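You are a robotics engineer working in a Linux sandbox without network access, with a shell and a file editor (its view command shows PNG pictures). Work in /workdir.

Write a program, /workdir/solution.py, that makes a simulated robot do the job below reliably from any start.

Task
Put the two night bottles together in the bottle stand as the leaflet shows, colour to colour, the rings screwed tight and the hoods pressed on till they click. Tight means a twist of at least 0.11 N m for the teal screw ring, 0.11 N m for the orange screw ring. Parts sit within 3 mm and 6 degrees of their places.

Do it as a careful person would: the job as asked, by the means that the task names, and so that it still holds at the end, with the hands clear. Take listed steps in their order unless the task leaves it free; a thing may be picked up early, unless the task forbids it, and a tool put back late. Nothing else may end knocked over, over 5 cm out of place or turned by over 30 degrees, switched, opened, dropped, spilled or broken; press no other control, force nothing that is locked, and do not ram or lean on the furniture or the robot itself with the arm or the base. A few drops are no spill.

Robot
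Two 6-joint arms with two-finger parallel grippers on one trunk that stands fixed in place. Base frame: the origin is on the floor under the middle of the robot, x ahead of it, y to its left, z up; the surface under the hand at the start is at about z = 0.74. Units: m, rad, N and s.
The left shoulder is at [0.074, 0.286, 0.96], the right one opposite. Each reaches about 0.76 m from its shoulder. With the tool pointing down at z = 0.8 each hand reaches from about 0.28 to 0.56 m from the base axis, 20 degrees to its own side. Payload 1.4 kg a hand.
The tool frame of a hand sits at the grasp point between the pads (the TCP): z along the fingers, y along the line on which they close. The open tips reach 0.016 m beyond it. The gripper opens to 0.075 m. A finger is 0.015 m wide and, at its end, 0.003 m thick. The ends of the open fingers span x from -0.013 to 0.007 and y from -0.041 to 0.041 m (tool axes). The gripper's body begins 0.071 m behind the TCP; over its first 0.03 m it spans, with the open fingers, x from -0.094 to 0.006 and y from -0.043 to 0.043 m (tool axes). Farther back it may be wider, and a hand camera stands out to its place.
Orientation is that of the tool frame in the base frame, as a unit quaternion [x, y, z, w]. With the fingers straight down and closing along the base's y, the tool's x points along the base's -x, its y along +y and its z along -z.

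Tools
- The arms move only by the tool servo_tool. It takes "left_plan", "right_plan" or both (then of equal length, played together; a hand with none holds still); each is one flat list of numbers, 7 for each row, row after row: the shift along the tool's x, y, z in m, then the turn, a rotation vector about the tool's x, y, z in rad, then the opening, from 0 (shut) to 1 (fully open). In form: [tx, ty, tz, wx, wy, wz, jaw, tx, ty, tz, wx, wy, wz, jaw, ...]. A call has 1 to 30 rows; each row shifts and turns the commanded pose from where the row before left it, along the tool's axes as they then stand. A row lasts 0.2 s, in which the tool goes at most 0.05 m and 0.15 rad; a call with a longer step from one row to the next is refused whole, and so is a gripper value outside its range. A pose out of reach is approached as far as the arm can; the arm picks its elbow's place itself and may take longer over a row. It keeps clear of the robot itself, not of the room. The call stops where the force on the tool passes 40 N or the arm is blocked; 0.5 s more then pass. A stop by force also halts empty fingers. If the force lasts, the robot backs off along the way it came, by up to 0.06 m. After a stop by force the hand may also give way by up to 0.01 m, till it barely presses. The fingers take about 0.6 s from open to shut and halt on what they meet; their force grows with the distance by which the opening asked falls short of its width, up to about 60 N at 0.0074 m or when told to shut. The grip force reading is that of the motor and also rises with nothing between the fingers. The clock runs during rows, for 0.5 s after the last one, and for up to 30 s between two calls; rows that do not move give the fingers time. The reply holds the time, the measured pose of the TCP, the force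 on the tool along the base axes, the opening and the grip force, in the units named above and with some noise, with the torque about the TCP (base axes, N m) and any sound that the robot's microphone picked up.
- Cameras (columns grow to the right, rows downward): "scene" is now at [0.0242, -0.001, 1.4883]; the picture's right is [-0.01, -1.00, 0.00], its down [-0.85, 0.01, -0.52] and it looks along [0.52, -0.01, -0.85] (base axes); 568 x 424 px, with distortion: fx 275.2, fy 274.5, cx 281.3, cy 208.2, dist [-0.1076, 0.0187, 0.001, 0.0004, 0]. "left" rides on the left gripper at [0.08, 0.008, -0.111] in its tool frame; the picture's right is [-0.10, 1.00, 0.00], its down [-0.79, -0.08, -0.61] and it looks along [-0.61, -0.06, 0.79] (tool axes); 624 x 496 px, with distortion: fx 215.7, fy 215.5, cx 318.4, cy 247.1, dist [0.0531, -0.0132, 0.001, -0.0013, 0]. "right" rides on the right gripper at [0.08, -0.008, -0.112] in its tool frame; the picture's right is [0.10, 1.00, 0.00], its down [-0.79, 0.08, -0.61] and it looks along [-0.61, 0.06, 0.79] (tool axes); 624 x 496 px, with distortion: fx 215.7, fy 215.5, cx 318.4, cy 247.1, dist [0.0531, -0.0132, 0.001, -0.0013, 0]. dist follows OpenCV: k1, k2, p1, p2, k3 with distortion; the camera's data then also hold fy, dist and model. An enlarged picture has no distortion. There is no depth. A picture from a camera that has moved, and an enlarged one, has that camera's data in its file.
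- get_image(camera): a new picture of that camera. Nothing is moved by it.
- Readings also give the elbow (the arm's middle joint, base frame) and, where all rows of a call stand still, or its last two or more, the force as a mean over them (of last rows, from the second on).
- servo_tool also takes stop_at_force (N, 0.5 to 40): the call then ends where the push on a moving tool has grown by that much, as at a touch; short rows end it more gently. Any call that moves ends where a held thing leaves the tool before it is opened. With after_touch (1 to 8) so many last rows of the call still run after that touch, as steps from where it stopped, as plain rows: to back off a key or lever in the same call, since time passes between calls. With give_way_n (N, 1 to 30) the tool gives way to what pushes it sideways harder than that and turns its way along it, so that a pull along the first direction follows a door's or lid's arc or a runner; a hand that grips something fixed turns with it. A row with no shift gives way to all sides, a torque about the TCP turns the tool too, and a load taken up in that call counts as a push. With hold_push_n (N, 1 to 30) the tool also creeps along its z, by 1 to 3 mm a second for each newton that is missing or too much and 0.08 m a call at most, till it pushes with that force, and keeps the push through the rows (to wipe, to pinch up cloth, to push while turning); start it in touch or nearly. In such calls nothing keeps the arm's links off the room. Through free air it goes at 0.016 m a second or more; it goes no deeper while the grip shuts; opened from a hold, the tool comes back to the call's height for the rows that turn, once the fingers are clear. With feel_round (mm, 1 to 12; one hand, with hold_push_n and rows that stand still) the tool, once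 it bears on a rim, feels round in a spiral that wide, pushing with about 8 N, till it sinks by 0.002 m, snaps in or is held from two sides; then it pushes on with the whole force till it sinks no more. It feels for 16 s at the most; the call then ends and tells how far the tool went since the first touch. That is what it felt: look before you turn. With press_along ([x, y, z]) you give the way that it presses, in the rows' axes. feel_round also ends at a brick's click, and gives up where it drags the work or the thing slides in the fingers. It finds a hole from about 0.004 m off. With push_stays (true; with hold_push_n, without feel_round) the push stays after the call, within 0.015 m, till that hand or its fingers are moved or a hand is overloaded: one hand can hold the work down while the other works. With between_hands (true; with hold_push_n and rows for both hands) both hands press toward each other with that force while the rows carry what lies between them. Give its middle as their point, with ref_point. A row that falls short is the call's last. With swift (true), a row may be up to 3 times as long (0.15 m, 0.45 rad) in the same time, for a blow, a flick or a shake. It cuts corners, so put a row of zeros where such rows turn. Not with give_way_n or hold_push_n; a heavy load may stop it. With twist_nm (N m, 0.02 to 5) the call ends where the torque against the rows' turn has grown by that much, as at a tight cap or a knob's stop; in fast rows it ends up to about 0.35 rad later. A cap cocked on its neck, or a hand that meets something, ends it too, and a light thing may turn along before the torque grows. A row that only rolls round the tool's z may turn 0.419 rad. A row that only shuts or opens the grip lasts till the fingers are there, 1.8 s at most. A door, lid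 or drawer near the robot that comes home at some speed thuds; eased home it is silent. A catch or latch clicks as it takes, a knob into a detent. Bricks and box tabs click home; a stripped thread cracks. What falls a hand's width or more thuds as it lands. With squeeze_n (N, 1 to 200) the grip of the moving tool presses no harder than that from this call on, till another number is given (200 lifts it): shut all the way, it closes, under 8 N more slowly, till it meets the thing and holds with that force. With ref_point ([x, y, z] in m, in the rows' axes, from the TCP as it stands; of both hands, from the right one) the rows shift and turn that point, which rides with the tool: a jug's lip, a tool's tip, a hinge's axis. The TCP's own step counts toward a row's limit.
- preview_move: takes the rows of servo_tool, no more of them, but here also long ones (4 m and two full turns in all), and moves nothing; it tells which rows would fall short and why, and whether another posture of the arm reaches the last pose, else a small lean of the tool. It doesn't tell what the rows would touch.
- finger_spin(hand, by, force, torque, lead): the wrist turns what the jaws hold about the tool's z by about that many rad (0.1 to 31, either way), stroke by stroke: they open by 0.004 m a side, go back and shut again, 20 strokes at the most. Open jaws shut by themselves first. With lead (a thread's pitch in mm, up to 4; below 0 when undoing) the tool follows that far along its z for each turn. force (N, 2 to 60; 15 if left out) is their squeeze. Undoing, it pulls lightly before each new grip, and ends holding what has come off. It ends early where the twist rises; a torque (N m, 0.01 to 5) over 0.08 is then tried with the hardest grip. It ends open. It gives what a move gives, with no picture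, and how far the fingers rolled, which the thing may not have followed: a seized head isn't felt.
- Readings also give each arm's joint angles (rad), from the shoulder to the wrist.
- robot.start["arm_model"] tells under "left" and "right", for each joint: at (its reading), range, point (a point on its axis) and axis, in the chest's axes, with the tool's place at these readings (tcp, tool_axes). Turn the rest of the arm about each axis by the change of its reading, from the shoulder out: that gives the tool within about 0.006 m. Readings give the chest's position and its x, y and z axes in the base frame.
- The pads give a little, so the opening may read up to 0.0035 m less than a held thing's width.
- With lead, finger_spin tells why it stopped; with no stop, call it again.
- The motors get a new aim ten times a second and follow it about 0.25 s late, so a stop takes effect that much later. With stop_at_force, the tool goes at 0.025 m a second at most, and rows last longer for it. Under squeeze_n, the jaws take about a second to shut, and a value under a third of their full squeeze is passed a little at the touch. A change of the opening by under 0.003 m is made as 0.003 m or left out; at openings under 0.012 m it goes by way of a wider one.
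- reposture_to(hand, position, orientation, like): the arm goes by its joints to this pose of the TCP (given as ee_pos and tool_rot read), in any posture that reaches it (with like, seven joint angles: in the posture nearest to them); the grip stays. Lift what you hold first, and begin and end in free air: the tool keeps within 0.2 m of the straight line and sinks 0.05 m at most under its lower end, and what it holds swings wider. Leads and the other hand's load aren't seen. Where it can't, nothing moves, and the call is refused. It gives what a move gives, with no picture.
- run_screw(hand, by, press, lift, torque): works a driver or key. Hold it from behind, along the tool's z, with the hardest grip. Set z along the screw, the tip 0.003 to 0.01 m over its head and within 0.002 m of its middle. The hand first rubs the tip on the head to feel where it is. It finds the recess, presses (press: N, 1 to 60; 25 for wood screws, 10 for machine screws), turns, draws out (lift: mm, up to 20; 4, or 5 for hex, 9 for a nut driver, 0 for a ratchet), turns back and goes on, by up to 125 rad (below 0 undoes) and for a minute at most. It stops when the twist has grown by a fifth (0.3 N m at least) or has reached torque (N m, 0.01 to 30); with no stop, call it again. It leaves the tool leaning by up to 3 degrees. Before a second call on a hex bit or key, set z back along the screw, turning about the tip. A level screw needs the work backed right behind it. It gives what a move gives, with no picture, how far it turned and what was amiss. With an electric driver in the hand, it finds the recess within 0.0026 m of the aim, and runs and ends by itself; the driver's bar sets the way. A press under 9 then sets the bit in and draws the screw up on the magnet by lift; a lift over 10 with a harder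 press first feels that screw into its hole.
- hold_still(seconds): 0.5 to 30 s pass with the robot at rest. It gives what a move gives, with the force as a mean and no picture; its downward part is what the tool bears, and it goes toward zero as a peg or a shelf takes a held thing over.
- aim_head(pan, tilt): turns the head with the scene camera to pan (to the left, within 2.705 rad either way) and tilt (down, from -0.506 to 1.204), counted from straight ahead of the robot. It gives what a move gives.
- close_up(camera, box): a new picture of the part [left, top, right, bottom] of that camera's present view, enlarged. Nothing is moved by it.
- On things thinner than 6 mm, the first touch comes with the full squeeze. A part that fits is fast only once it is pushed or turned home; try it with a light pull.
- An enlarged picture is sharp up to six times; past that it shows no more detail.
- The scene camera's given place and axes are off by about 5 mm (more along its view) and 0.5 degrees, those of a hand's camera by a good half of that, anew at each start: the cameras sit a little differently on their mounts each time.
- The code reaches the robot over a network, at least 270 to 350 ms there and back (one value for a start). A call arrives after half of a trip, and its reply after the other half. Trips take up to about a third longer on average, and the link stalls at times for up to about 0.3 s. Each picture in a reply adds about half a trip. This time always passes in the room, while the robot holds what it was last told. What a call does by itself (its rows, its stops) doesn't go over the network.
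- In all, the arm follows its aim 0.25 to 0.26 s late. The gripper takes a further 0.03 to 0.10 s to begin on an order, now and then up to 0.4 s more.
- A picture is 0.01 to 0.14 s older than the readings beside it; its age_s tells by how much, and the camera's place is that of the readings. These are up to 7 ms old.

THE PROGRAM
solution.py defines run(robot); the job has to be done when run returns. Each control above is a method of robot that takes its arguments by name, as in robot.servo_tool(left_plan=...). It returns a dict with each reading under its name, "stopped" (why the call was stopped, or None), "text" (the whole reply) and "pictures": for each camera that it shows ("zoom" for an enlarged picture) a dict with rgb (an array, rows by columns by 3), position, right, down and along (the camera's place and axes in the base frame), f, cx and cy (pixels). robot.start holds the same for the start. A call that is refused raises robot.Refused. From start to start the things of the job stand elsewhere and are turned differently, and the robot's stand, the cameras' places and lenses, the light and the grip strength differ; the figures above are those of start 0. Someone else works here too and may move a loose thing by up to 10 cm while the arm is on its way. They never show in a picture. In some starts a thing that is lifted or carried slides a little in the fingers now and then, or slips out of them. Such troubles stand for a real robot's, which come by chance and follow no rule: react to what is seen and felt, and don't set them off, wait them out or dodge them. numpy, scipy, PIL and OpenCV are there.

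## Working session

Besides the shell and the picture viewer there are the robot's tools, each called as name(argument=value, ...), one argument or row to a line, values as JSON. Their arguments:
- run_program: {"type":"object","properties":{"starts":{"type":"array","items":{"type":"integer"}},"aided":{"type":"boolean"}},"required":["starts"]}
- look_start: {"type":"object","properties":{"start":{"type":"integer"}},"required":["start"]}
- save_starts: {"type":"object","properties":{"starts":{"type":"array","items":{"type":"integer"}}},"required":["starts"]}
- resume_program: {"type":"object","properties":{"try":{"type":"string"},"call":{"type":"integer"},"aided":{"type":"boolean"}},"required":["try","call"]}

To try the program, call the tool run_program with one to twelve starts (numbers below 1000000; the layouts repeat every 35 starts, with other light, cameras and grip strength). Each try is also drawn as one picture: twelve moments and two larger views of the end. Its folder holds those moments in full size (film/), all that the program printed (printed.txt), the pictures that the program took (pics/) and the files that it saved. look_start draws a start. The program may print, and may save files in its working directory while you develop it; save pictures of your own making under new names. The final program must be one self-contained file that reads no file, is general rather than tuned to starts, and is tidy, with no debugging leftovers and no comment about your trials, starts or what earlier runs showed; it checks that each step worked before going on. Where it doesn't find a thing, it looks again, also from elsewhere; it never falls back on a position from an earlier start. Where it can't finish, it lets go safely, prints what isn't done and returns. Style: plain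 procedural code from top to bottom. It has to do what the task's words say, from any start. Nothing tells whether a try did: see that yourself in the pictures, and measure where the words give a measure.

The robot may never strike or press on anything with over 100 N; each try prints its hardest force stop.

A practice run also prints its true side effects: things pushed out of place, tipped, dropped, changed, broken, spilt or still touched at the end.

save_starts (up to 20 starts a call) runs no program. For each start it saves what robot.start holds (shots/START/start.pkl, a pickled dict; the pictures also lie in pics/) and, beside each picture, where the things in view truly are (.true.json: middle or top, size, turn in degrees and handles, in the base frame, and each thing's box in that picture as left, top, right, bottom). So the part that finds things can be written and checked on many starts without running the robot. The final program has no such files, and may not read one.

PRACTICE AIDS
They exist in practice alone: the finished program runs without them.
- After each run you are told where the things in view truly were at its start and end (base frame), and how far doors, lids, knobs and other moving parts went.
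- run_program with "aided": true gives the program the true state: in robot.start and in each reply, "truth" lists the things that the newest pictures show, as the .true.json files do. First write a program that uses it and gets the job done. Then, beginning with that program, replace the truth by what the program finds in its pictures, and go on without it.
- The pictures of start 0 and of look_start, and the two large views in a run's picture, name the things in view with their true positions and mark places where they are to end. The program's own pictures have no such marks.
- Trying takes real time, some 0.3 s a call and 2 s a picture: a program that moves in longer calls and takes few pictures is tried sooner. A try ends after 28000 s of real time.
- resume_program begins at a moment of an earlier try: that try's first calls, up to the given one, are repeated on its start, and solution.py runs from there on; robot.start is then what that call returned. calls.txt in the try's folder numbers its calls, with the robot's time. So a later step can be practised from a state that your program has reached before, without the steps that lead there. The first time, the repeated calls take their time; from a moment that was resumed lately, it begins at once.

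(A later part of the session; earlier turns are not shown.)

```bash
cd /workdir && sed -n 1000,1460p solution.py
```

```text
    put_resting(name, p, R)
    observe(view, [name])
    for other in views:
        claim(aim(other), name)


def merit(guess):
    """Weighs a guess by its colour match and by how closely its outline can be fitted."""
    put_resting(guess.name, *resting(S.parts[guess.name].kind, guess.middle, guess.tilt, guess.heading))
    fit = fit_part(guess.view, guess.name)
    S.parts[guess.name].known = False
    return guess.score + (fit.quality if fit else 0) - (0.1 if guess.tilt else 0)


def socket_spots(view, socket, twin):
    """Where a socket may be: beside its twin if that is known, else under any patch of its colour."""
    if S.parts[twin].known:
        return [frame(twin)[0] + rot(UP * angle)[:, 0] * SOCKETS_APART for angle in np.radians(np.arange(0, 360, 8))]
    material = evidence(view, "socket", S.parts[socket].colour)[0]
    return [guess.middle for guess in guesses(view, socket, (0,))] + \
        [peak for height in (0.105, 0.13) for peak in patches(view, material, height, 0.028)]


def find_stack(views):
    """Finds one socket that is partly hidden by what stands in it, by the outlines of all those parts."""
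    before, sockets, found = (S.x, S.P), [f"{colour} socket" for colour in COLOURS], [(0.0,)]
    for view, (socket, twin) in product(views, (sockets, sockets[::-1])):
        stack = stack_of(socket)
        for spot in socket_spots(aim(view), socket, twin) if stack[1:] and not S.parts[socket].known else ():
            put_resting(socket, np.r_[spot[:2], TABLE], np.eye(3))
            observe(view, stack)
            fits = [fit for fit in (fit_part(view, name) for name in stack) if fit]
            score = sum(fit.quality * fit.count for fit in fits) / (40 + sum(fit.count for fit in fits))
            found.append((score, socket, frame(socket)[0], view))
            S.x, S.P, S.parts[socket].known = before[0].copy(), before[1].copy(), False
    best = max(found, key=lambda f: f[0])
    if best[0] > 0.5:
        accept(*best[1:3], np.eye(3), best[3], views)


def search_kind(views, kind, tilts, least):
    missing = [name for name, part in S.parts.items() if part.kind == kind and not part.known]
    found = [guess for view in views for name in missing for guess in guesses(view, name, tilts)]
    while found:
        best = max(found, key=lambda g: g.score)
        if best.score < least:
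            break
        if len(tilts) > 1:
            best = max((g for g in found if g.name == best.name and g.score > best.score - 0.15), key=merit)
        accept(best.name, *resting(kind, best.middle, best.tilt, best.heading), best.view, views)
        found = [refine(g) if np.linalg.norm((g.middle - best.middle)[:2]) < 0.1 else g
                 for g in found if g.name != best.name]


def search(views):
    """Looks in these views for all the parts whose place is not known, the clear ones first."""
    for view in views:
        view.maps = material_maps(aim(view))
        view.free, view.off_plates = np.ones((2, *view.size[::-1]), np.float32)
        cv2.fillPoly(view.free, [project(view, leaflet_corners()).astype(np.int32)], 0)
        for name in S.parts:
            if located(name):
                claim(view, name)
    for _ in COLOURS:
        find_stack(views)
    for kind in ("socket", "hood", "ring", "tube", "teat", "bottle"):
        search_kind(views, kind, (0,), 0.85)
    if plate_pose("sleeve") is None:
        find_holder(views)
    for kind in ("socket", "hood", "ring", "tube", "bottle", "teat"):
        search_kind(views, kind, (0, *TILTS.get(kind, ())), 0.6)


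def plate_pose(kind):
    """The middle and the axes of the plate under the sockets or the sleeves; None if it is not known."""
    if not all(S.parts[f"{colour} {kind}"].known for colour in COLOURS):
        return None
    a, b = (frame(f"{colour} {kind}")[0] for colour in COLOURS)
    R = rot(UP * np.arctan2(b[1] - a[1], b[0] - a[0]))
    return (a + b) / 2 - R[:, 1] * (0.006 if kind == "socket" else 0), R


def leaflet_corners():
    p, R = S.leaflet
    return p + np.array([(LEAFLET[0] * up, LEAFLET[1] / 2 * side, LEAFLET[2] * up)
                         for up, side in ((0, 1), (0, -1), (1, -1), (1, 1))]) @ R.T


# ---------------------------------------------------------------- planning

AZIMUTHS = np.radians(np.arange(0, 360, 10))
CRUISE = TABLE + 0.118      # over this height the hands clear whatever stands loose on the table
FAR = 0.03                  # clearances are not worked out beyond this


def piece_points(slabs, spacing):
    """Points on the surface of a convex piece of the gripper."""
    points = []
    for a, b in zip(slabs, slabs[1:]):
        for t in np.linspace(0, 1, int(abs(a[0] - b[0]) / spacing) + 2):
            z, x0, x1, y0, y1 = np.add(np.multiply(a, 1 - t), np.multiply(b, t))
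            xs, ys = (np.linspace(low, high, int((high - low) / spacing) + 2) for low, high in ((x0, x1), (y0, y1)))
            points += [(x, y, z) for x in xs for y in ys if t == 0 or x in xs[[0, -1]] or y in ys[[0, -1]]]
    return np.array(points) / 1000


FINGER_POINTS = np.vstack([piece_points(slabs, spacing) for slabs, spacing in zip(FINGER_PIECES, (6, 10, 22))])
BODY_POINTS = np.vstack([piece_points(slabs, 16) for slabs in BODY_PIECES])


def gripper_points(opening):
    finger = FINGER_POINTS + [0, opening / 2, 0]
    return np.vstack([finger, finger * [1, -1, 1], BODY_POINTS]).astype(np.float32)


def part_distance(kind, local):
    table = SHAPES[kind].distance
    r = np.minimum(np.hypot(local[..., 0], local[..., 1]) * 1000 + 0.5, table.shape[1] - 1)
    return table[np.clip(local[..., 2] * 1000 + 40.5, 0, len(table) - 1).astype(int), r.astype(int)]


def free_distance(points, skip=()):
    """How far points are from the nearest obstacle over the table, up to FAR."""
    flat = points.reshape(-1, 3)
    x, y, z = np.ascontiguousarray(flat.T)
    distance = np.minimum(np.maximum(x - 0.18, z - 0.9), FAR)
    distance = np.minimum(distance, np.maximum(np.hypot(x - 0.06, np.abs(y) - 0.3) - 0.07, z - 1.02))
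    if S.leaflet is not None:
        depth, across, height = ((flat - S.leaflet[0]) @ S.leaflet[1]).T
        face = (height * LEAFLET[0] - depth * LEAFLET[2]) / np.hypot(LEAFLET[0], LEAFLET[2])
        distance = np.minimum(distance, np.max([face, np.abs(across) - LEAFLET[1] / 2, height - LEAFLET[2]], 0) - 0.006)
    for kind, (length, width, thickness, corner) in PLATES.items():
        if plate_pose(kind):
            p, R = plate_pose(kind)
            near = np.flatnonzero(z < TABLE + thickness + FAR)
            local = (flat[near] - p) @ R
            aside = np.linalg.norm(np.maximum(np.abs(local[:, :2]) - [length / 2, width / 2] + corner, 0), axis=1)
            distance[near] = np.minimum(distance[near], np.maximum(aside - corner, local[:, 2] - thickness))
    for name, part in S.parts.items():
        if located(name) and name not in skip and part.parent not in SIDE:
            p, R, _ = frame(name)
            shape = SHAPES[part.kind]
            middle, bound = p + R[:, 2] * shape.height / 2, np.hypot(shape.radius, shape.height / 2) + FAR
            near = np.flatnonzero((np.abs(x - middle[0]) < bound) & (np.abs(y - middle[1]) < bound)
                                  & (z < middle[2] + bound))
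            distance[near] = np.minimum(distance[near], part_distance(part.kind, (flat[near] - p) @ R))
    return distance.reshape(points.shape[:-1])


def placed(points, p, R):
    """Points of the tool frame in the base frame, for each of the poses p, R."""
    return p[..., None, :].astype(np.float32) + points @ np.swapaxes(R, -1, -2).astype(np.float32)


def reach_margin(hand, p, R):
    """How far the arm is from its nearest limit at these poses, in rad, allowing for its readings' error."""
    offsets, _, tool_shift, tool_turn, base_shift = np.split(S.x[S.block[hand]], [6, 9, 12, 15])
    joints, spare = solve_arm(hand, p - R @ tool_shift - base_shift, R @ rot(-tool_turn))
    return np.minimum(np.minimum(joints - offsets - JOINT_LOW, JOINT_HIGH - joints + offsets).min(-1), spare * 4.5)


def way_in(R):
    """The direction, nearest to the vertical, in which open jaws can leave what lies between them."""
    return unit(UP - R[..., 1] * R[..., 2:, 1])


def hover_rise(hand, p, R, least):
    """How far over p the tool hovers: by least, and on to the cruising height as far as the arm reaches."""
    heights = np.linspace(max(least, CRUISE - p[2] - (moving_points(hand) @ R[2]).min()), least, 8)
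    margins = reach_margin(hand, p + heights[:, None] * UP, np.broadcast_to(R, (8, 3, 3)))
    return heights[np.argmax(np.minimum(margins, 0.08))]


def grip_table(grip):
    """Tool poses for a grip, in the part's frame, by lean and azimuth."""
    height, width, _, leans = GRIPS[grip]
    R = tool_axes(AZIMUTHS, leans[:, None])
    overlap = np.minimum(0.003 + 0.005 * ramp(np.abs(leans), 0.8, 1.5), width / 3)
    on_axis = np.stack([0.0007 + 0.003 * np.sin(leans), 0 * leans, 0.016 - overlap], -1)
    p = -np.einsum("laij,lj->lai", R, on_axis)
    p[..., 2] = height - (R[..., 2, :] @ np.array([[0.0065, 0, 0.016], [-0.005, 0, 0.016]]).T).min(-1)
    return p, R


def rate(hand, p, R, opening, rise, skip):
    """The cost of working at each of these tool poses and of rising from it; infinite where it can't be done."""
    way = way_in(R)
    margin = np.min([reach_margin(hand, p + shift, R) for shift in (-0.004 * UP, way * 0.04, UP * rise)], 0)
    points = gripper_points(opening)
    need = np.interp(points[:, 2], [-0.06, 0.01], [0.007, 0.002])
    over_table = (p[..., 2:] + R[..., 2, :] @ points.T - TABLE - need).min(-1)
    able = (margin > 0.03) & (way[..., 2] > 0.5) & (R[..., 2, 2] < 0.1) & (over_table > -0.0035)
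    path = p[able][:, None] + way[able][:, None] * np.array([0, 0.012, 0.03, 0.055])[:, None]
    cloud = placed(points, path, R[able][:, None])
    room = (free_distance(cloud, skip) - need).min((1, 2), initial=FAR)
    room = np.minimum(room, np.maximum(4 * over_table[able], over_table[able] - 0.0015) + 0.002)
    slant = np.arccos(np.clip(-R[able][:, 2, 2], -1, 1))
    cost = np.full(able.shape, np.inf)
    tightness = np.where(room > -0.007, 2 * ramp(-room, -0.014, 0) ** 2 + 2000 * np.maximum(-room, 0), np.inf)
    cost[able] = (tightness + 0.06 / (margin[able] - 0.025) + slant * (slant + 0.3 + (R[able][:, 2, 0] > 0))
                  + 2 * R[able][:, 2, 1] ** 2 + 0.1 * np.abs(solve_arm(hand, p[able], R[able])[0][:, 5]))
    return cost


def jaw_widths(grip):
    """Openings for going round a part: a roomy one and one for tight places."""
    widest = 2 * SHAPES[grip].radius if grip in SHAPES else 0
    return min(OPEN, max(GRIPS[grip][1] + 0.022, widest + 0.014)), GRIPS[grip][1] + 0.009


def stack_of(name):
    """The socket that a part belongs on, and what is seated there."""
    names = [f"{S.parts[name].colour} {kind}" for kind in SEATS]
    return [f"{S.parts[name].colour} socket", *(other for other in names if S.parts[other].seated and other != name)]


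def seat_of(name):
    """A part's place on the stand: its pose there, what it rests on and goes down past, and how far."""
    below, height, depth, close = SEATS[S.parts[name].kind]
    base = f"{S.parts[name].colour} {below}"
    return SimpleNamespace(pose=lambda: (frame(base)[0] + UP * height, np.eye(3)), base=base, support=stack_of(name),
                           depth=depth, close=close, cost=0.0)


def spot_for(p, R, height, cost):
    """A place over the table, in the form that seat_of gives, with the cost of the work that is left from there."""
    return SimpleNamespace(pose=lambda: (p + UP * height, R), support=[], depth=0.02, cost=cost + 100 * height)


def rate_grips(hand, grip, pose, opening, rise, skip):
    """The cost of each tool pose of grip_table on a part at this pose."""
    p, R = grip_table(grip)
    return rate(hand, pose[0] + p @ pose[1].T, pose[1] @ R, opening, rise, skip)


def cheapest(plans):
    return min((plan for plan in plans if plan and np.isfinite(plan.cost)), key=lambda plan: plan.cost, default=None)


def rate_picks(name, pose, grips):
    """The cost of every way to pick up a part at this pose, by hand, grip and opening."""
    skip = [name, *stack_of(name)] if S.parts[name].parent in S.parts else [name]
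    return {(hand, grip, opening): rate_grips(hand, grip, pose, opening, 0.045, skip) + extra
            for hand in SIDE for grip in grips for opening, extra in zip(jaw_widths(grip), (0, 0.8))}


def plan_move(name, picks, place):
    """The best of these picks for taking a part to the place; None if there is none."""
    plans, there = [], {}
    for (hand, grip, opening), cost in picks.items():
        if np.isfinite(cost).any():
            if (hand, grip) not in there:
                there[hand, grip] = rate_grips(hand, grip, place.pose(), jaw_widths(grip)[1], place.depth + 0.015,
                                               [name, *place.support]).min(1, keepdims=True)
            total = cost + there[hand, grip] + place.cost
            best = np.unravel_index(total.argmin(), total.shape)
            plans.append(SimpleNamespace(cost=total[best], hand=hand, grip=grip, opening=opening, index=best))
    return cheapest(plans)


def free_spots(name):
    """Points on the table that have room round them, the best first."""
    grid = table_grid((0.3, 0.56), (-0.42, 0.43), 0.02).reshape(-1, 3)
    room = np.full(len(grid), 0.13)
    for other, part in S.parts.items():
        if other != name and part.known and part.parent is None:
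            size = {"socket": 0.06, "sleeve": 0.04}.get(part.kind, 0.03)
            room = np.minimum(room, np.linalg.norm((grid - middle_of(other))[:, :2], axis=1) - size)
    merit, spots = room - 0.15 * np.linalg.norm(grid - [0.42, 0, TABLE], axis=1), []
    while len(spots) < 5 and merit.max() > -0.01:
        spots.append(grid[merit.argmax()])
        merit[np.linalg.norm(grid - spots[-1], axis=1) < 0.12] = -1
    return spots


def stopovers(name):
    """Places where a part can be let go on the table, by the cost of taking it on from there to its seat."""
    kind, stops = S.parts[name].kind, []
    for spot, (tilt, ways) in product(free_spots(name), RELEASES[kind].items()):
        for heading in np.radians(np.arange(0, 360, 30)):
            if tilt or not heading:
                pose = resting(kind, spot, np.radians(tilt), heading)
                onward = plan_move(name, rate_picks(name, pose, [kind]), seat_of(name))
                cost = onward.cost + 0.5 if onward else 20 + tilt / 30
            stops += [spot_for(*resting(kind, spot, np.radians(held), heading), height, cost + abs(held - tilt) / 30)
                      for held, height in ways if held or not heading]
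    return sorted(stops, key=lambda stop: stop.cost)


def plan_pick(name):
    """How to pick a part up, and where to put it down first if it can't go to its seat in that grip."""
    kind, pose = S.parts[name].kind, frame(name)[:2]
    picks = rate_picks(name, pose, [kind])
    best, stops = plan_move(name, picks, seat_of(name)), None
    if best is None or best.cost > 4.5:
        picks.update(rate_picks(name, pose, SPARE_GRIPS.get(kind, ())))
        least = min(cost.min() for cost in picks.values())
        candidates = stopovers(name) if least + 2 < (best.cost if best else np.inf) else []
        for stop in candidates:
            plan = plan_move(name, picks, stop) if best is None or least + stop.cost + 0.5 < best.cost else None
            if plan and (best is None or plan.cost < best.cost):
                best, stops = plan, candidates
    require(best is not None, f"the {name} can't be reached")
    return best, stops


def held_by(hand):
    return next((name for name, part in S.parts.items() if part.known and part.parent == hand), None)


def moving_points(hand):
    """Points of the gripper and of what it holds, in the tool frame."""
    points, name = gripper_points(S.reply[hand + "_opening"]), held_by(hand)
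    if name is None:
        return points
    (p, R, _), (foot, axes, _) = frame(hand), frame(name)
    return np.vstack([points, (foot + SHAPES[S.parts[name].kind].skin[::17] @ axes.T - p) @ R]).astype(np.float32)


def raised(hand, p, R, rise):
    """The joints' readings for a pose that is raised, and drawn towards the shoulder as far as that takes."""
    spots = p + UP * rise + np.arange(0, 0.25 if rise else 0.01, 0.01)[:, None] * unit((shoulder(hand) - p) * [1, 1, 0])
    margins = reach_margin(hand, spots, np.broadcast_to(R, (len(spots), 3, 3)))
    joints = solve_arm(hand, *reading_for(hand, spots[np.argmax(np.minimum(margins, 0.06))], R))[0]
    return np.clip(joints, JOINT_LOW + 0.02, JOINT_HIGH - 0.02)


def plan_route(hand, p, R):
    """Poses to command for a path to p, R that is straight in the joints, by way of higher poses if need be."""
    (now, turned, _), read, routes = frame(hand), S.arms[hand].read, []
    points = ((placed(moving_points(hand), now, turned) - read[0]) @ read[1]).astype(np.float32)
    for first, second in ((0, 0), (0.03, 0.03), (0.07, 0), (0, 0.07), (0.07, 0.07), (0.12, 0.12), (0.18, 0.18)):
        stations = [S.arms[hand].joints, raised(hand, now, turned, first), raised(hand, p, R, second),
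                    raised(hand, p, R, 0)]
        joints = np.vstack([np.linspace(a, b, int(np.abs(b - a).max() / 0.03) + 2)
                            for a, b in zip(stations, stations[1:])])
        spots, axes = (np.array(column) for column in zip(*(arm_frames(hand, q)[2:] for q in joints)))
        cloud = placed(points, spots, axes)
        room = np.minimum(free_distance(cloud), cloud[..., 2] - CRUISE + FAR).min(1)
        steps = np.maximum(np.linalg.norm(np.diff(spots, axis=0), axis=1), 0.3 * np.abs(np.diff(joints, axis=0)).max(1))
        gone = np.r_[0, np.cumsum(steps)]
        wanted = np.minimum(np.minimum(room[0] + 0.2 * gone, room[-1] + 0.2 * (gone[-1] - gone)) - 0.004, 0.022)
        marks = np.searchsorted(gone, np.linspace(0, gone[-1], int(gone[-1] / 0.03) + 2)[1:-1])
        routes.append(((room - wanted).min(), [(spots[i], axes[i]) for i in [*marks, -1]]))
        if routes[-1][0] >= 0:
            break
    return max(routes, key=lambda route: route[0])[1]


# ---------------------------------------------------------------- keeping track of the parts

PLAINLY = 0.55      # a part shows plainly if this share of its outline lies on edges


def missing():
    return [name for name, part in S.parts.items() if not part.known and part.kind != "sleeve"]


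def forget(name):
    """Notes that the place of a part is no longer known, nor that of its twin on the same plate."""
    kind = S.parts[name].kind
    for lost in [f"{colour} {kind}" for colour in COLOURS] if kind in PLATES else [name]:
        S.parts[lost].known, S.parts[lost].seated, S.parts[lost].parent = False, False, None


def observe_all(view, names):
    """Takes in these parts. If a hand's picture shows them badly, that hand may be far from where it is read."""
    before, trials = (S.x, S.P), []
    for number in range(len(names) + 1 if view.camera in SIDE else 1):
        S.x, S.P = before[0].copy(), before[1].copy()
        if number:
            loosen(view.camera + " posture", 4 * POSTURE_ERROR)
        first = max(number - 1, 0)
        fits = observe(view, names[first:] + names[:first])
        trials.append((np.mean([fit.quality for fit in fits.values()] or [1]) - 0.08 * bool(number), fits, S.x, S.P))
        if trials[-1][0] > PLAINLY:
            break
    _, fits, S.x, S.P = max(trials, key=lambda trial: trial[0])
    return fits


def check_table(view):
    """Takes in the parts on the table and the stand, and forgets those that should show plainly but don't."""
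    distances = {name: np.linalg.norm(middle_of(name) - view.p) for name, part in S.parts.items()
                 if located(name) and part.parent not in SIDE and in_picture(view, middle_of(name), -40)}
    faint = [name for name, part in S.parts.items() if part.seated and part.kind in ("tube", "teat")]
    fits = observe_all(view, sorted(distances, key=lambda name: (name in faint, distances[name])))
    stand_shows = any(fit.good for name, fit in fits.items() if S.parts[name].kind == "socket")
    for name, fit in fits.items():
        part = S.parts[name]
        plain = fit.share > 0.55 and view.f[0] / distances[name] > 500 and not (part.kind == "socket" and stand_shows)
        if plain and fit.quality < 0.25 and part.parent is None and (view.camera == "scene" or part.doubts < 2):
            part.doubts += 1
            forget(name)


def survey():
    """Finds the parts with the head's camera, and any that it doesn't show with the hands' cameras."""
    for hand in SIDE:
        park(hand)
    S.leaflet = find_leaflet(whole_view("scene"))
    tiles = [enlarged_view("scene", np.array([0.47, y, TABLE]), 0.27) for y in (0.33, 0, -0.33)]
    for tile in tiles:
        check_table(tile)
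    search(tiles)
    for name in S.parts:
        if located(name) and S.parts[name].parent is None and frame(name)[1][2, 2] < 0.95:
            check_table(enlarged_view("scene", middle_of(name), 0.07))
    for hand, side in SIDE.items():
        for x, y, azimuth in ((0.33, 0.42, -0.5), (0.4, 0.2, -0.3), (0.37, 0.03, -0.7), (0.3, 0.1, -1.3)):
            if missing() and held_by(hand) is None:
                travel(hand, np.array([x, y * side, 0.97]), tool_axes(azimuth * side, 0.2))
                search([whole_view(hand)])
        park(hand)
    S.surveyed = True


def look_round(hand):
    """Checks with the hand's camera that the things on the table are still where they were."""
    before = missing()
    check_table(whole_view(hand))
    lost = [name for name in missing() if name not in before]
    require(not lost, "no longer in the same place: " + ", ".join(lost))


def keeps_apart(hand, q, busy):
    """Whether an arm stays clear of these points on its way to the joint angles q."""
    body = np.vstack([np.vstack([arm_balls(hand, at), placed(gripper_points(OPEN)[::9], *arm_frames(hand, at)[2:])])
                      for at in np.linspace(q, S.arms[hand].joints, 8, endpoint=False)])
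    return np.linalg.norm(body[:, None] - busy, axis=-1).min() > 0.17


def watch(hand, name):
    """Takes the idle hand to where its camera sees the work on a part across the view of the working hand."""
    eye, work = OTHER[hand], middle_of(name) * [1, 1, 0] + UP * (TABLE + 0.1)
    own = unit(work - aim(S.whole[hand]).p)
    busy = np.vstack([arm_balls(hand, S.arms[hand].joints), placed(moving_points(hand)[::9], *frame(hand)[:2])])
    marks = work + np.array([(x, y, z) for x in (-1, 1) for y in (-1, 1) for z in (-3, -1.5, 0, 1, 2)]) * 0.02
    others = [(SHAPES[part.kind], *frame(other)[:2]) for other, part in S.parts.items()
              if located(other) and np.linalg.norm((middle_of(other) - work)[:2]) > 0.04]
    stations = []
    for bearing, distance, askance, lean in product(SIDE[hand] * np.radians(np.arange(20, 161, 10)),
                                                    (0.26, 0.33, 0.42), (0, 0.6, -0.6), (0.3, 0.6, 0.9)):
        p = work + [-distance * np.cos(bearing), -distance * np.sin(bearing), 0.1]
        R = tool_axes(bearing + askance, lean)
        if reach_margin(eye, p, R) > 0.15 and free_distance(placed(gripper_points(OPEN)[::3], p, R)).min() > 0.025:
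            camera = p + R @ S.arms[eye].mount[0]
            hidden = np.any([hidden_by_gripper(p, R, OPEN, marks, camera, True), hidden_by_arm(hand, marks, camera, False),
                             *(hidden_by(shape, (marks - at) @ axes, (camera - at) @ axes) for shape, at, axes in others)], 0)
            across = np.linalg.norm(np.cross(own, unit(work - camera)))
            stations.append((across - distance - hidden.mean() - 0.2 * abs(askance) - 0.1 * abs(lean - 0.6), p, R))
    for _, p, R in sorted(stations, key=lambda station: -station[0]):
        if keeps_apart(eye, solve_arm(eye, p, R)[0], busy):
            S.arms[eye].jaw = 1.0
            travel(eye, p, R)
            look_round(eye)
            S.arms[eye].watching = True
            return


def close_views(hand, name):
```

```bash
cd /workdir && sed -n 1460,1920p solution.py
```

```text
def close_views(hand, name):
    """Enlarged pictures of a part, from the other hand if it watches, and from the working hand."""
    middle, views = middle_of(name), []
    if S.arms[OTHER[hand]].watching:
        half = (middle[2] - TABLE) / 2
        views.append(enlarged_view(OTHER[hand], middle - UP * (half - 0.02), half + 0.025))
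    radius = max(0.055, SHAPES[S.parts[name].kind].height * 0.75)
    return [*views, enlarged_view(hand, middle - UP * 0.01, radius)]


def freedoms(name, shift, swing):
    """The ways in which a part can move, as changes of its state. In the jaws it moves along the pads only."""
    part, foot = S.parts[name], S.x[S.block[name]][:3]
    if part.parent in SIDE:
        return np.vstack([np.eye(5)[[0, 2]] * shift, np.r_[np.cross([0, 1, 0], foot - [0, 0, 0.01]), 0, 1] * swing])
    a, b = part.R[:, :2].T * GRIPS[part.kind][0]
    return np.vstack([np.eye(3, 5) * shift, np.r_[b, 1, 0] * swing, np.r_[-a, 0, 1] * swing])


def refit(name, views, moves, guesses, least=0.0):
    """Fits a part that may have made these moves, also from other first guesses.

    Returns how well it shows. If that is no more than least, it returns 0 and changes nothing."""
    block, before, trials = S.block[name], (S.x, S.P), []
    for spread, offset, handicap in [(0.2, 0, 0), (1, 0, 0.03), *((0.6, guess, 0.07) for guess in guesses)]:
        S.x, S.P = before[0].copy(), before[1].copy()
        S.x[block] += offset
        S.P[block, block] += spread ** 2 * moves.T @ moves
        for view in views:
            observe(view, [name])
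        fits = [fit for fit in (fit_part(view, name) for view in views) if fit]
        score = np.mean([fit.quality - 0.01 * fit.surprise for fit in fits] or [0]) - handicap
        trials.append((score, max((fit.quality for fit in fits if fit.good), default=0), S.x, S.P))
        if len(trials) > 1 and max(trial[0] for trial in trials) > 0.68:
            break
    _, quality, *best = max(trials, key=lambda trial: trial[0])
    S.x, S.P = best if quality > least else before
    return quality if quality > least else 0.0


def look_closely(hand, name, shift, swing, support=()):
    """Fits the support, and a part that may have shifted and swung, in enlarged pictures. Returns how well it shows.

    A part that lies loose on the stand is also looked for hanging askew."""
    views = close_views(hand, name)
    fits = [fit for view in views for fit in (observe if view.camera == hand else observe_all)(view, support).values()]
    if fits and not any(fit.good for fit in fits):
        forget(support[0])
        raise Setback("the stand is not where it was")
    moves = freedoms(name, shift, swing)
    quality = refit(name, views, moves, 2 * np.r_[moves, -moves])
    if quality > PLAINLY or not support or S.parts[name].seated or S.parts[name].parent not in S.parts:
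        return quality
    moves = freedoms(name, 0.01, 0.2)
    tilts = sorted((np.hypot(a, b), a, b) for a, b in product(range(-4, 5), repeat=2))
    askew = [[0, 0, 0.36 * size, a, b] @ moves for size, a, b in tilts if size < 4.5]
    return refit(name, views, moves, askew, PLAINLY) or quality


def look_for(hand, name, shift, swing, support=()):
    """Looks closely at a part that is not held, and gives it up for lost if it does not show."""
    quality = look_closely(hand, name, shift, swing, support)
    if not quality:
        forget(name)
        raise Setback(f"the {name} is not where it should be")
    return quality


# ---------------------------------------------------------------- picking and placing

def go_over(hand, p, R, least):
    """Parks the other hand, takes this one to hover over the pose, and looks round."""
    park(OTHER[hand])
    travel(hand, p + UP * hover_rise(hand, p, R, least), R)
    look_round(hand)


def close_on(hand, grip):
    """Shuts the jaws. Returns how much wider they stand than the part should let them: 0 if they have it."""
    _, width, squeeze, _ = GRIPS[grip]
    set_jaws(hand, 0, rest=6, squeeze_n=squeeze)
    spare = S.reply[hand + "_opening"] - width
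    return spare - np.clip(spare, -max(0.0035, width * (0.28 if grip in SOFT else 0.1)), 0.002)


def take_hold(hand, name, grip):
    """Notes that a part now rides with the hand, square between the pads."""
    (p, R, _), (foot, axes, _) = frame(hand), frame(name)
    across, axis = np.array([0.0, 1, 0]), unit(axes[:, 2] @ R * [1, 0, 1])
    put_part(name, hand, (foot - p) @ R * [1, 0, 1], [0.001, 0.0003, 0.001, 0.008, 0.02],
             np.stack([np.cross(across, axis), across, axis], -1))
    S.parts[name].grip = grip


def pick(name, plan):
    hand, below = plan.hand, S.parts[name].parent
    offset, hold = (table[plan.index] for table in grip_table(plan.grip))
    way = way_in(frame(name)[1] @ hold)

    def goal(short=0.0):
        foot, axes, _ = frame(name)
        p, R = foot + axes @ offset + way * short, axes @ hold
        lowest = placed(gripper_points(plan.opening), p, R)[:, 2].min()
        return p + UP * max(0, TABLE + 0.001 - lowest), R

    S.arms[hand].jaw = plan.opening / OPEN
    loosen(name, [0.003, 0.003, 0, 0, 0])
    go_over(hand, *goal(0.045), 0.005)
    require(approach(hand, lambda: goal(0.045), UP, 0, 0.015), f"the fingers meet something over the {name}")
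    look_for(hand, name, 0.003, 0.08)
    require(approach(hand, goal, way, 0.022, 0.015), f"the fingers meet something at the {name}")
    look_for(hand, name, 0.002, 0.03)
    approach(hand, goal, way, 0.008, 0.007)
    for short in (0, 0.0025):
        look_for(hand, name, 0.0015, 0.02)
        line_up(hand, lambda: goal(short), way, 0, 0.0013)
        spare = close_on(hand, plan.grip)
        if spare <= 0 or short:
            break
        set_jaws(hand, plan.opening, rest=4)
        rise(hand, 0.012, way)
    require(spare == 0, f"the jaws did not close on the {name} as they should")
    take_hold(hand, name, plan.grip)
    rise(hand, hover_rise(hand, *frame(hand)[:2], seat_of(name).depth + 0.01 if below else 0.04))


def carrying_pose(hand, name, foot, axes, spin):
    """The tool pose that has the held part at foot, axes, with the jaws turned by spin about its axis."""
    (p, R, _), (own_foot, own_axes, _) = frame(hand), frame(name)
    across = R[:, 1] @ own_axes
    M = axes @ rot(UP * (spin - np.arctan2(-across[0], across[1]))) @ own_axes.T
    return foot + M @ (p - own_foot), M @ R


def plan_carry(hand, name, place):
    """The best way to hold a part at a place in the present grip: its cost, and the tool's goal as a function."""
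    p, R = map(np.array, zip(*(carrying_pose(hand, name, *place.pose(), spin) for spin in AZIMUTHS)))
    cost = rate(hand, p, R, jaw_widths(S.parts[name].grip)[1], place.depth + 0.015, place.support)
    return SimpleNamespace(cost=cost.min() + place.cost, place=place,
                           goal=lambda: carrying_pose(hand, name, *place.pose(), AZIMUTHS[cost.argmin()]))


def misfit(name):
    """How far a part is off its seat: aside, upwards, and in tilt."""
    foot, axes, _ = frame(name)
    miss = foot + (axes[:, 2] - UP) * GRIPS[S.parts[name].kind][0] - seat_of(name).pose()[0]
    return np.array([np.linalg.norm(miss[:2]), miss[2], np.arccos(min(1, axes[2, 2]))])


def sits_right(name):
    """Whether a part is in its place. Of a hood, whose outline is faint, the click tells more than the picture."""
    part = S.parts[name]
    if part.kind == "hood":
        return part.clicked and np.all(np.abs(misfit(name)) < 2 * SITS_RIGHT)
    return np.all(np.abs(misfit(name)) < SITS_RIGHT)


def lose_hold(name):
    """Notes that a part has left the hand. If it was over its seat, that is where it is looked for first."""
    base = seat_of(name).base
    over_seat = located(base) and misfit(name)[0] < 0.02
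    forget(name)
    if over_seat:
        put_part(name, base, UP * SEATS[S.parts[name].kind][1], [0.0005] * 3 + [0.005] * 2)


def let_go(hand, name):
    """Opens the jaws and lifts the hand clear."""
    unload(hand)
    set_jaws(hand, jaw_widths(S.parts[name].grip)[1] + 0.004, rest=4)
    lose_hold(name)
    rise(hand, 0.05, way_in(frame(hand)[1]))


def put_down(name, places=None):
    """Puts a held part down on a free spot of the table, so that it can be picked up in another grip."""
    hand = S.parts[name].parent
    carry = cheapest(plan_carry(hand, name, place) for place in places or stopovers(name))
    require(carry is not None, f"there is no room to put the {name} down")
    go_over(hand, *carry.goal(), 0.035)
    look_closely(hand, name, 0.003, 0.08)
    approach(hand, carry.goal, UP, 0.012, 0.012)
    approach(hand, carry.goal, UP, 0.001, 0.004)
    let_go(hand, name)


def bring(hand, name, carry):
    """Carries the held part over its seat and lowers it into it.

    A teat or ring that is down rights itself when it is let go; lifted again, a ring would take the bottle along."""
    goal, place = carry.goal, carry.place
    down = [0.008, 0.0045, 0.2] if S.parts[name].kind in ("teat", "ring") else [0.005, 0.0045, 0.09]

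    def aside():
        """The goal, shifted against the way in which the wrist gives, so that a rim that catches slides in."""
        p, R = goal()
        return p + (braced(hand, p, R, 0.45)[0] - p) * [1, 1, 0], R

    go_over(hand, *goal(), place.depth + 0.015)
    watch(hand, name)
    require(look_closely(hand, name, 0.003, 0.08, place.support), f"the {name} does not show in the {hand} hand")
    if place.depth > place.close + 0.02:
        line_up(hand, goal, UP, place.depth + 0.004, 0.003)
    for _ in range(3):
        require(approach(hand, goal, UP, place.close + 0.013, 0.012), f"the {name} meets something on its way down")
        look_closely(hand, name, 0.002, 0.05, place.support)
        line_up(hand, aside, UP, place.close + 0.002, 0.001)
        approach(hand, goal, UP, 0, 0.005, steer=0)
        look_closely(hand, name, 0.002, 0.07, place.support)
        if np.all(misfit(name) < down):
            return
        rise(hand, max(0.01, place.close + 0.022 - misfit(name)[1]))
    raise Setback(f"the {name} does not go down into its place")


def press_home(hand):
    """Presses the held hood down, harder and harder, till it clicks."""
    set_jaws(hand, 0, squeeze_n=45)
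    for _ in range(10):
        if S.clicks or upward_force(hand) > 32:
            break
        bear_down(hand, 5)


def note_seated(name):
    """Notes that a part is in its place. A ring is still to be screwed tight, and a hood to be inspected."""
    part, base, spot = S.parts[name], seat_of(name).base, UP * SEATS[S.parts[name].kind][1]
    part.seated, part.done = True, part.kind not in ("ring", "hood")
    if part.kind == "teat":
        put_part(name, base, spot + S.x[S.block[name]][:3] * [1, 1, 0], [0.0007, 0.0007, 0.0003, 0.005, 0.005])
    else:
        put_part(name, base, spot, [0.0003, 0.0003, 0.001 if part.kind == "ring" else 0.0002, 0.002, 0.002])


def seat(name, carry):
    """Puts a held part in its place on the stand, and checks by eye or by its click that it sits right."""
    part, support = S.parts[name], carry.place.support
    hand = part.parent
    loosen(support[0], [0.001, 0.001, 0, 0, 0])
    S.clicks = 0
    bring(hand, name, carry)
    if part.kind == "hood":
        press_home(hand)
        part.clicked |= S.clicks > 0
    let_go(hand, name)
    loosen(support[0], [0.0007, 0.0007, 0, 0, 0])
    if part.kind == "hood":
        require(part.clicked, f"the {name} did not click")
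    else:
        look_for(hand, name, 0.002, 0.09, support)
        require(sits_right(name), f"the {name} sits askew")
    note_seated(name)


def look_over(name, shift, swing):
    """Has both hands look from close by at a part on the stand. Returns how well it shows."""
    plan = plan_pick(name)[0]
    offset, hold = (table[plan.index] for table in grip_table(plan.grip))
    foot, axes, _ = frame(name)
    go_over(plan.hand, foot + axes @ offset, axes @ hold, 0.06)
    watch(plan.hand, name)
    return look_for(plan.hand, name, shift, swing, stack_of(name))


def fit_in(name):
    """Takes a part from wherever it is to its place on the stand, or to where it can be gripped better."""
    part, stops = S.parts[name], None
    require(part.known, f"the {name} is not to be seen")
    if part.parent in S.parts:
        plain = look_over(name, 0.003, 0.08) > PLAINLY and misfit(name)[1] > -SITS_RIGHT[1]
        if plain and sits_right(name):
            return note_seated(name)
        if part.kind == "teat" and not plain:       # a tube's bare top looks somewhat like a teat's foot
            forget(name)
            raise Setback(f"the {name} is not on its tube")
    if part.parent not in SIDE:
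        plan, stops = plan_pick(name)
        pick(name, plan)
    elif part.attempts % 3 == 0:
        stops = stopovers(name)
    carry = plan_carry(part.parent, name, seat_of(name))
    if stops or np.isinf(carry.cost):
        put_down(name, stops)
    else:
        seat(name, carry)


# ---------------------------------------------------------------- screwing

def plan_strokes(name):
    """The hand, the lean and the range of azimuths that turn a ring best."""
    p, R = grip_table("ring's flange")
    p, leans, plans = p + seat_of(name).pose()[0] - UP * 0.002, GRIPS["ring's flange"][3], []
    for hand in SIDE:
        cost = rate(hand, p, R, OPEN, 0.05, [name, *stack_of(name)]) + 12 * (leans[:, None] - 0.2) ** 2
        for lean, start, count in product(range(len(leans)), range(len(AZIMUTHS)), range(5, 19)):
            worst = cost[lean, (start - np.arange(count + 1)) % len(AZIMUTHS)].max()
            plans.append(SimpleNamespace(cost=worst + 18 / (count - 2), hand=hand, lean=lean, start=AZIMUTHS[start],
                                         sweep=AZIMUTHS[count]))
    best = cheapest(plans)
    require(best is not None, f"the {name} can't be reached for turning")
    return best


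def press(hand, force):
    """Presses straight down with this force."""
    bear_down(hand, force - max(upward_force(hand), 0))
    play(hand, [], rest=6, hold_push_n=force, press_along=(-UP @ S.arms[hand].command[1]).tolist())


def screw_on(name):
    """Screws a ring down in strokes. The push keeps the bottle from turning along, and limits the twist."""
    plan, support = plan_strokes(name), stack_of(name)
    hand, (offset, hold) = plan.hand, (table[plan.lean, 0] for table in grip_table("ring's flange"))

    def goal(turned=0.0):
        spin = rot(UP * (plan.start - turned))
        return frame(name)[0] + spin @ offset, spin @ hold

    def turned_so_far():
        across = frame(hand)[1][:, 1]
        return (plan.start - np.arctan2(-across[0], across[1]) + 1) % (2 * np.pi) - 1

    def swing(last, force, **options):
        """Takes the tool round the ring's axis, from where it is."""
        angles = np.linspace(turned_so_far(), last, int(abs(last - turned_so_far()) / 0.095) + 2)
        poses = [braced(hand, *reading_for(hand, *goal(angle)), force) for angle in angles]
        p = S.arms[hand].command[0]
        if force:
            options.update(turn=0.1, hold_push_n=force, press_along=(-UP @ poses[0][1]).tolist())
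        return play(hand, [(p + spot - poses[0][0], axes) for spot, axes in poses[1:]], **options)

    def measure_height():
        loosen(name, [0, 0, 0.001, 0, 0])
        loosen(support[0], [0.0007, 0.0007, 0, 0, 0])
        require(look_closely(hand, name, 0.0005, 0.01, support), f"the {name} does not show on its bottle")
        return S.x[S.block[name]][2]

    S.arms[hand].jaw = 1.0
    go_over(hand, *goal(), 0.05)
    watch(hand, name)
    approach(hand, goal, UP, 0.012, 0.013)
    for _ in range(int(14 / plan.sweep) + 3):
        measure_height()
        line_up(hand, goal, UP, 0, 0.002)
        require(close_on(hand, "ring's flange") == 0, f"the jaws did not close on the {name} as they should")
        press(hand, 16)
        reply = swing(plan.sweep - 0.35, 16, rest=0, twist_nm=0.15)
        S.x[S.block[name]][2] -= THREAD_PITCH * turned_so_far() / (2 * np.pi)
        twist = 0.0
        if "torque" in (reply["stopped"] or ""):
            press(hand, 16)
            twist = swing(turned_so_far() + 0.35, 16, rest=0)[hand + "_ft_torque"][2]
        unload(hand)
        set_jaws(hand, OPEN, rest=3)
        rise(hand, 0.008)
        if twist > 0.17 and measure_height() < TIGHT_HEIGHT + 0.0012:
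            S.parts[name].done = True
            return rise(hand, 0.045)
        check_move(hand, swing(0, 0, rest=4))
    raise Setback(f"the {name} does not get tight")


# ---------------------------------------------------------------- the job

def inspect(name):
    """Looks whether a hood still stands over its socket: with the head's camera, and in doubt from close by."""
    part, support = S.parts[name], stack_of(name)
    for hand in SIDE:
        park(hand)
    loosen(support[0], [0.001, 0.001, 0, 0, 0])
    fit = observe(enlarged_view("scene", middle_of(name) - UP * 0.05, 0.11), [support[0], name]).get(name)
    if fit is None or not fit.good:
        look_over(name, 0.01, 0.15)
        part.seated = sits_right(name)
        require(part.seated, f"the {name} no longer sits right")
    part.done = True


def back_off():
    """Opens a hand that holds no part, and lifts both hands clear of the table."""
    for hand, arm in S.arms.items():
        if arm.jaw == 0:
            unload(hand)
            play(hand, [], rest=6)
            if slipped(hand):
                lose_hold(held_by(hand))
            if not held_by(hand):
                set_jaws(hand, S.reply[hand + "_opening"] + 0.014, rest=3)
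        p, R, _ = frame(hand)
        crowded = free_distance(placed(moving_points(hand), p, R)).min() < 0.012
        nudge(hand, UP * hover_rise(hand, p, R, 0.04 * crowded), step=0.012)


def attempt(step, *arguments):
    """Takes a step. After a setback it says what happened, and gets the hands clear for a new look at the table."""
    try:
        step(*arguments)
    except (Setback, S.robot.Refused) as setback:
        print(setback)
        S.surveyed = False
        back_off()


def get_ready():
    """Turns the head to the table, and has each hand's camera look at its fingers till they show well."""
    call("aim_head", pan=0.0, tilt=1.02)
    for hand in SIDE:
        for y in (0.45, 0.35, 0.25):
            travel(hand, np.array([0.25, y * SIDE[hand], 1.0]), tool_axes(0, 0))
            picture = S.robot.close_up(camera=hand, box=[230, 170, 430, 330])["pictures"]["zoom"]
            if observe_fingers(take_in(hand, picture)):
                break


def share_out(a, b):
    """Tubes and teats have no colour: gives each bottle the one that is easier to bring to it."""
    picks = [rate_picks(name, frame(name)[:2], [S.parts[name].kind]) for name in (a, b)]
    plans = [plan_move(name, source, seat_of(name)) for name in (a, b) for source in picks]
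    costs = [plan.cost if plan else 20 for plan in plans]
    if costs[1] + costs[2] < costs[0] + costs[3]:
        S.block[a], S.block[b], S.parts[a].R, S.parts[b].R = S.block[b], S.block[a], S.parts[b].R, S.parts[a].R


def still_to_do():
    """The parts that are not yet fitted, in the leaflet's order."""
    return [f"{colour} {kind}" for kind in SEATS for colour in COLOURS if not S.parts[f"{colour} {kind}"].done]


def next_step():
    """Works on one part of the kind whose turn it is: the one that is begun, else the one tried less often."""
    kind = S.parts[still_to_do()[0]].kind
    parts = {name: S.parts[name] for name in still_to_do() if S.parts[name].kind == kind}
    name = min(parts, key=lambda n: (kind == "hood" and parts[n].seated, parts[n].parent is None, parts[n].attempts))
    parts[name].attempts += 1
    if missing() or not S.surveyed:
        survey()
    require(plate_pose("socket") is not None, "the stand is not to be seen")
    if kind in ("tube", "teat") and sum(part.known and part.parent is None for part in parts.values()) == 2:
        share_out(*parts)
    if not parts[name].seated:
        fit_in(name)
    elif kind == "ring":
        screw_on(name)
    else:
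        inspect(name)


def run(robot):
    cv2.setNumThreads(1)
    S.robot, S.surveyed = robot, False
    start_filter(robot.start)
    attempt(get_ready)
    while still_to_do() and max(S.parts[name].attempts for name in still_to_do()) < MOST_ATTEMPTS:
        attempt(next_step)
    for hand in [*SIDE] * 2:
        if held_by(hand):
            attempt(put_down, held_by(hand))
        attempt(park, hand)
    print("Not done: " + ", ".join(still_to_do()) if still_to_do() else "Both bottles are put together.")
```

```bash
cd /workdir && ls runs/048_start218/pics | grep png | tail -90 | tr '\n' ' '; echo; ls dev src; cat dev/stub.py; cat dev/build.py
```

```text
625_zoom.png 630_right.png 632_left.png 637_zoom.png 638_zoom.png 655_zoom.png 656_zoom.png 672_zoom.png 673_zoom.png 689_zoom.png 690_zoom.png 696_left.png 701_zoom.png 704_zoom.png 708_zoom.png 714_left.png 717_right.png 718_zoom.png 719_zoom.png 728_zoom.png 729_zoom.png 740_zoom.png 741_zoom.png 755_right.png 761_zoom.png 765_zoom.png 769_zoom.png 786_scene.png 787_zoom.png 788_zoom.png 789_zoom.png 790_zoom.png 792_right.png 795_zoom.png 799_scene.png 800_zoom.png 801_zoom.png 802_zoom.png 803_zoom.png 805_right.png 808_zoom.png 812_scene.png 813_zoom.png 814_zoom.png 815_zoom.png 816_zoom.png 818_right.png 821_zoom.png 825_scene.png 826_zoom.png 827_zoom.png 828_zoom.png 829_zoom.png 831_right.png 835_zoom.png 839_scene.png 840_zoom.png 841_zoom.png 842_zoom.png 843_zoom.png 845_right.png 848_zoom.png 852_scene.png 853_zoom.png 854_zoom.png 855_zoom.png 856_zoom.png 858_right.png 861_zoom.png 865_scene.png 866_zoom.png 867_zoom.png 868_zoom.png 869_zoom.png 871_right.png 874_zoom.png 878_scene.png 879_zoom.png 880_zoom.png 881_zoom.png 882_zoom.png 884_right.png 887_zoom.png 891_scene.png 892_zoom.png 893_zoom.png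 894_zoom.png 895_zoom.png 897_right.png 900_zoom.png 
dev:
__pycache__
askew1.py
askew2.py
askew3.py
base.py
build.py
calib.pkl
calib1.py
calib2.py
chk1.py
chk2.py
col1.py
det1.py
devrun.py
ed.py
exp2.py
exp3.py
fing0.py
fing1.py
fing2.py
fing3.py
fric0.py
fric1.py
grip1.py
harness.py
j1.py
jam.py
jam2.py
kin0.py
lay.py
leaf.py
leftt.py
load.py
loaded0.py
loaded1.py
loaded_cases.pkl
miss1.py
mkstates.py
model1.py
model2.py
mont.py
order1.pkl
order1.py
ph1.py
pickerr.py
plan1.py
plan2.py
plan3.py
plot.py
pose1.py
post1.py
qdist.py
r110.py
reach1.py
refit1.py
resume.json
retry.py
scr1.py
sing1.py
sing2.py
sing3.py
sink1.py
solution_033.py
solution_prev.py
solution_v7.py
spare1.py
st1.py
st2.py
st3.py
st4.py
st5.py
stiff0.py
stiff1.py
stiff2.py
stub.py
surv0.py
sv1.py
truth.py
tube1.py
views.pkl
vis0.py
width1.py
worlds.pkl
zdist.py

src:
a_geometry.py
b_vision.py
c_filter.py
d_motion.py
e_search.py
f_plan.py
g_steps.py
import sys; sys.path.insert(0,'/workdir/dev')
from devrun import run
import glob,re
parts=[open(f).read().strip("\n") for f in sorted(glob.glob("/workdir/src/*.py"))]
text="\n\n\n".join(parts)+"\n"
open("/workdir/solution.py","w").write(text)
compile(text,"solution.py","exec")
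print(len(text.split("\n")), max(map(len,text.split("\n"))))
```

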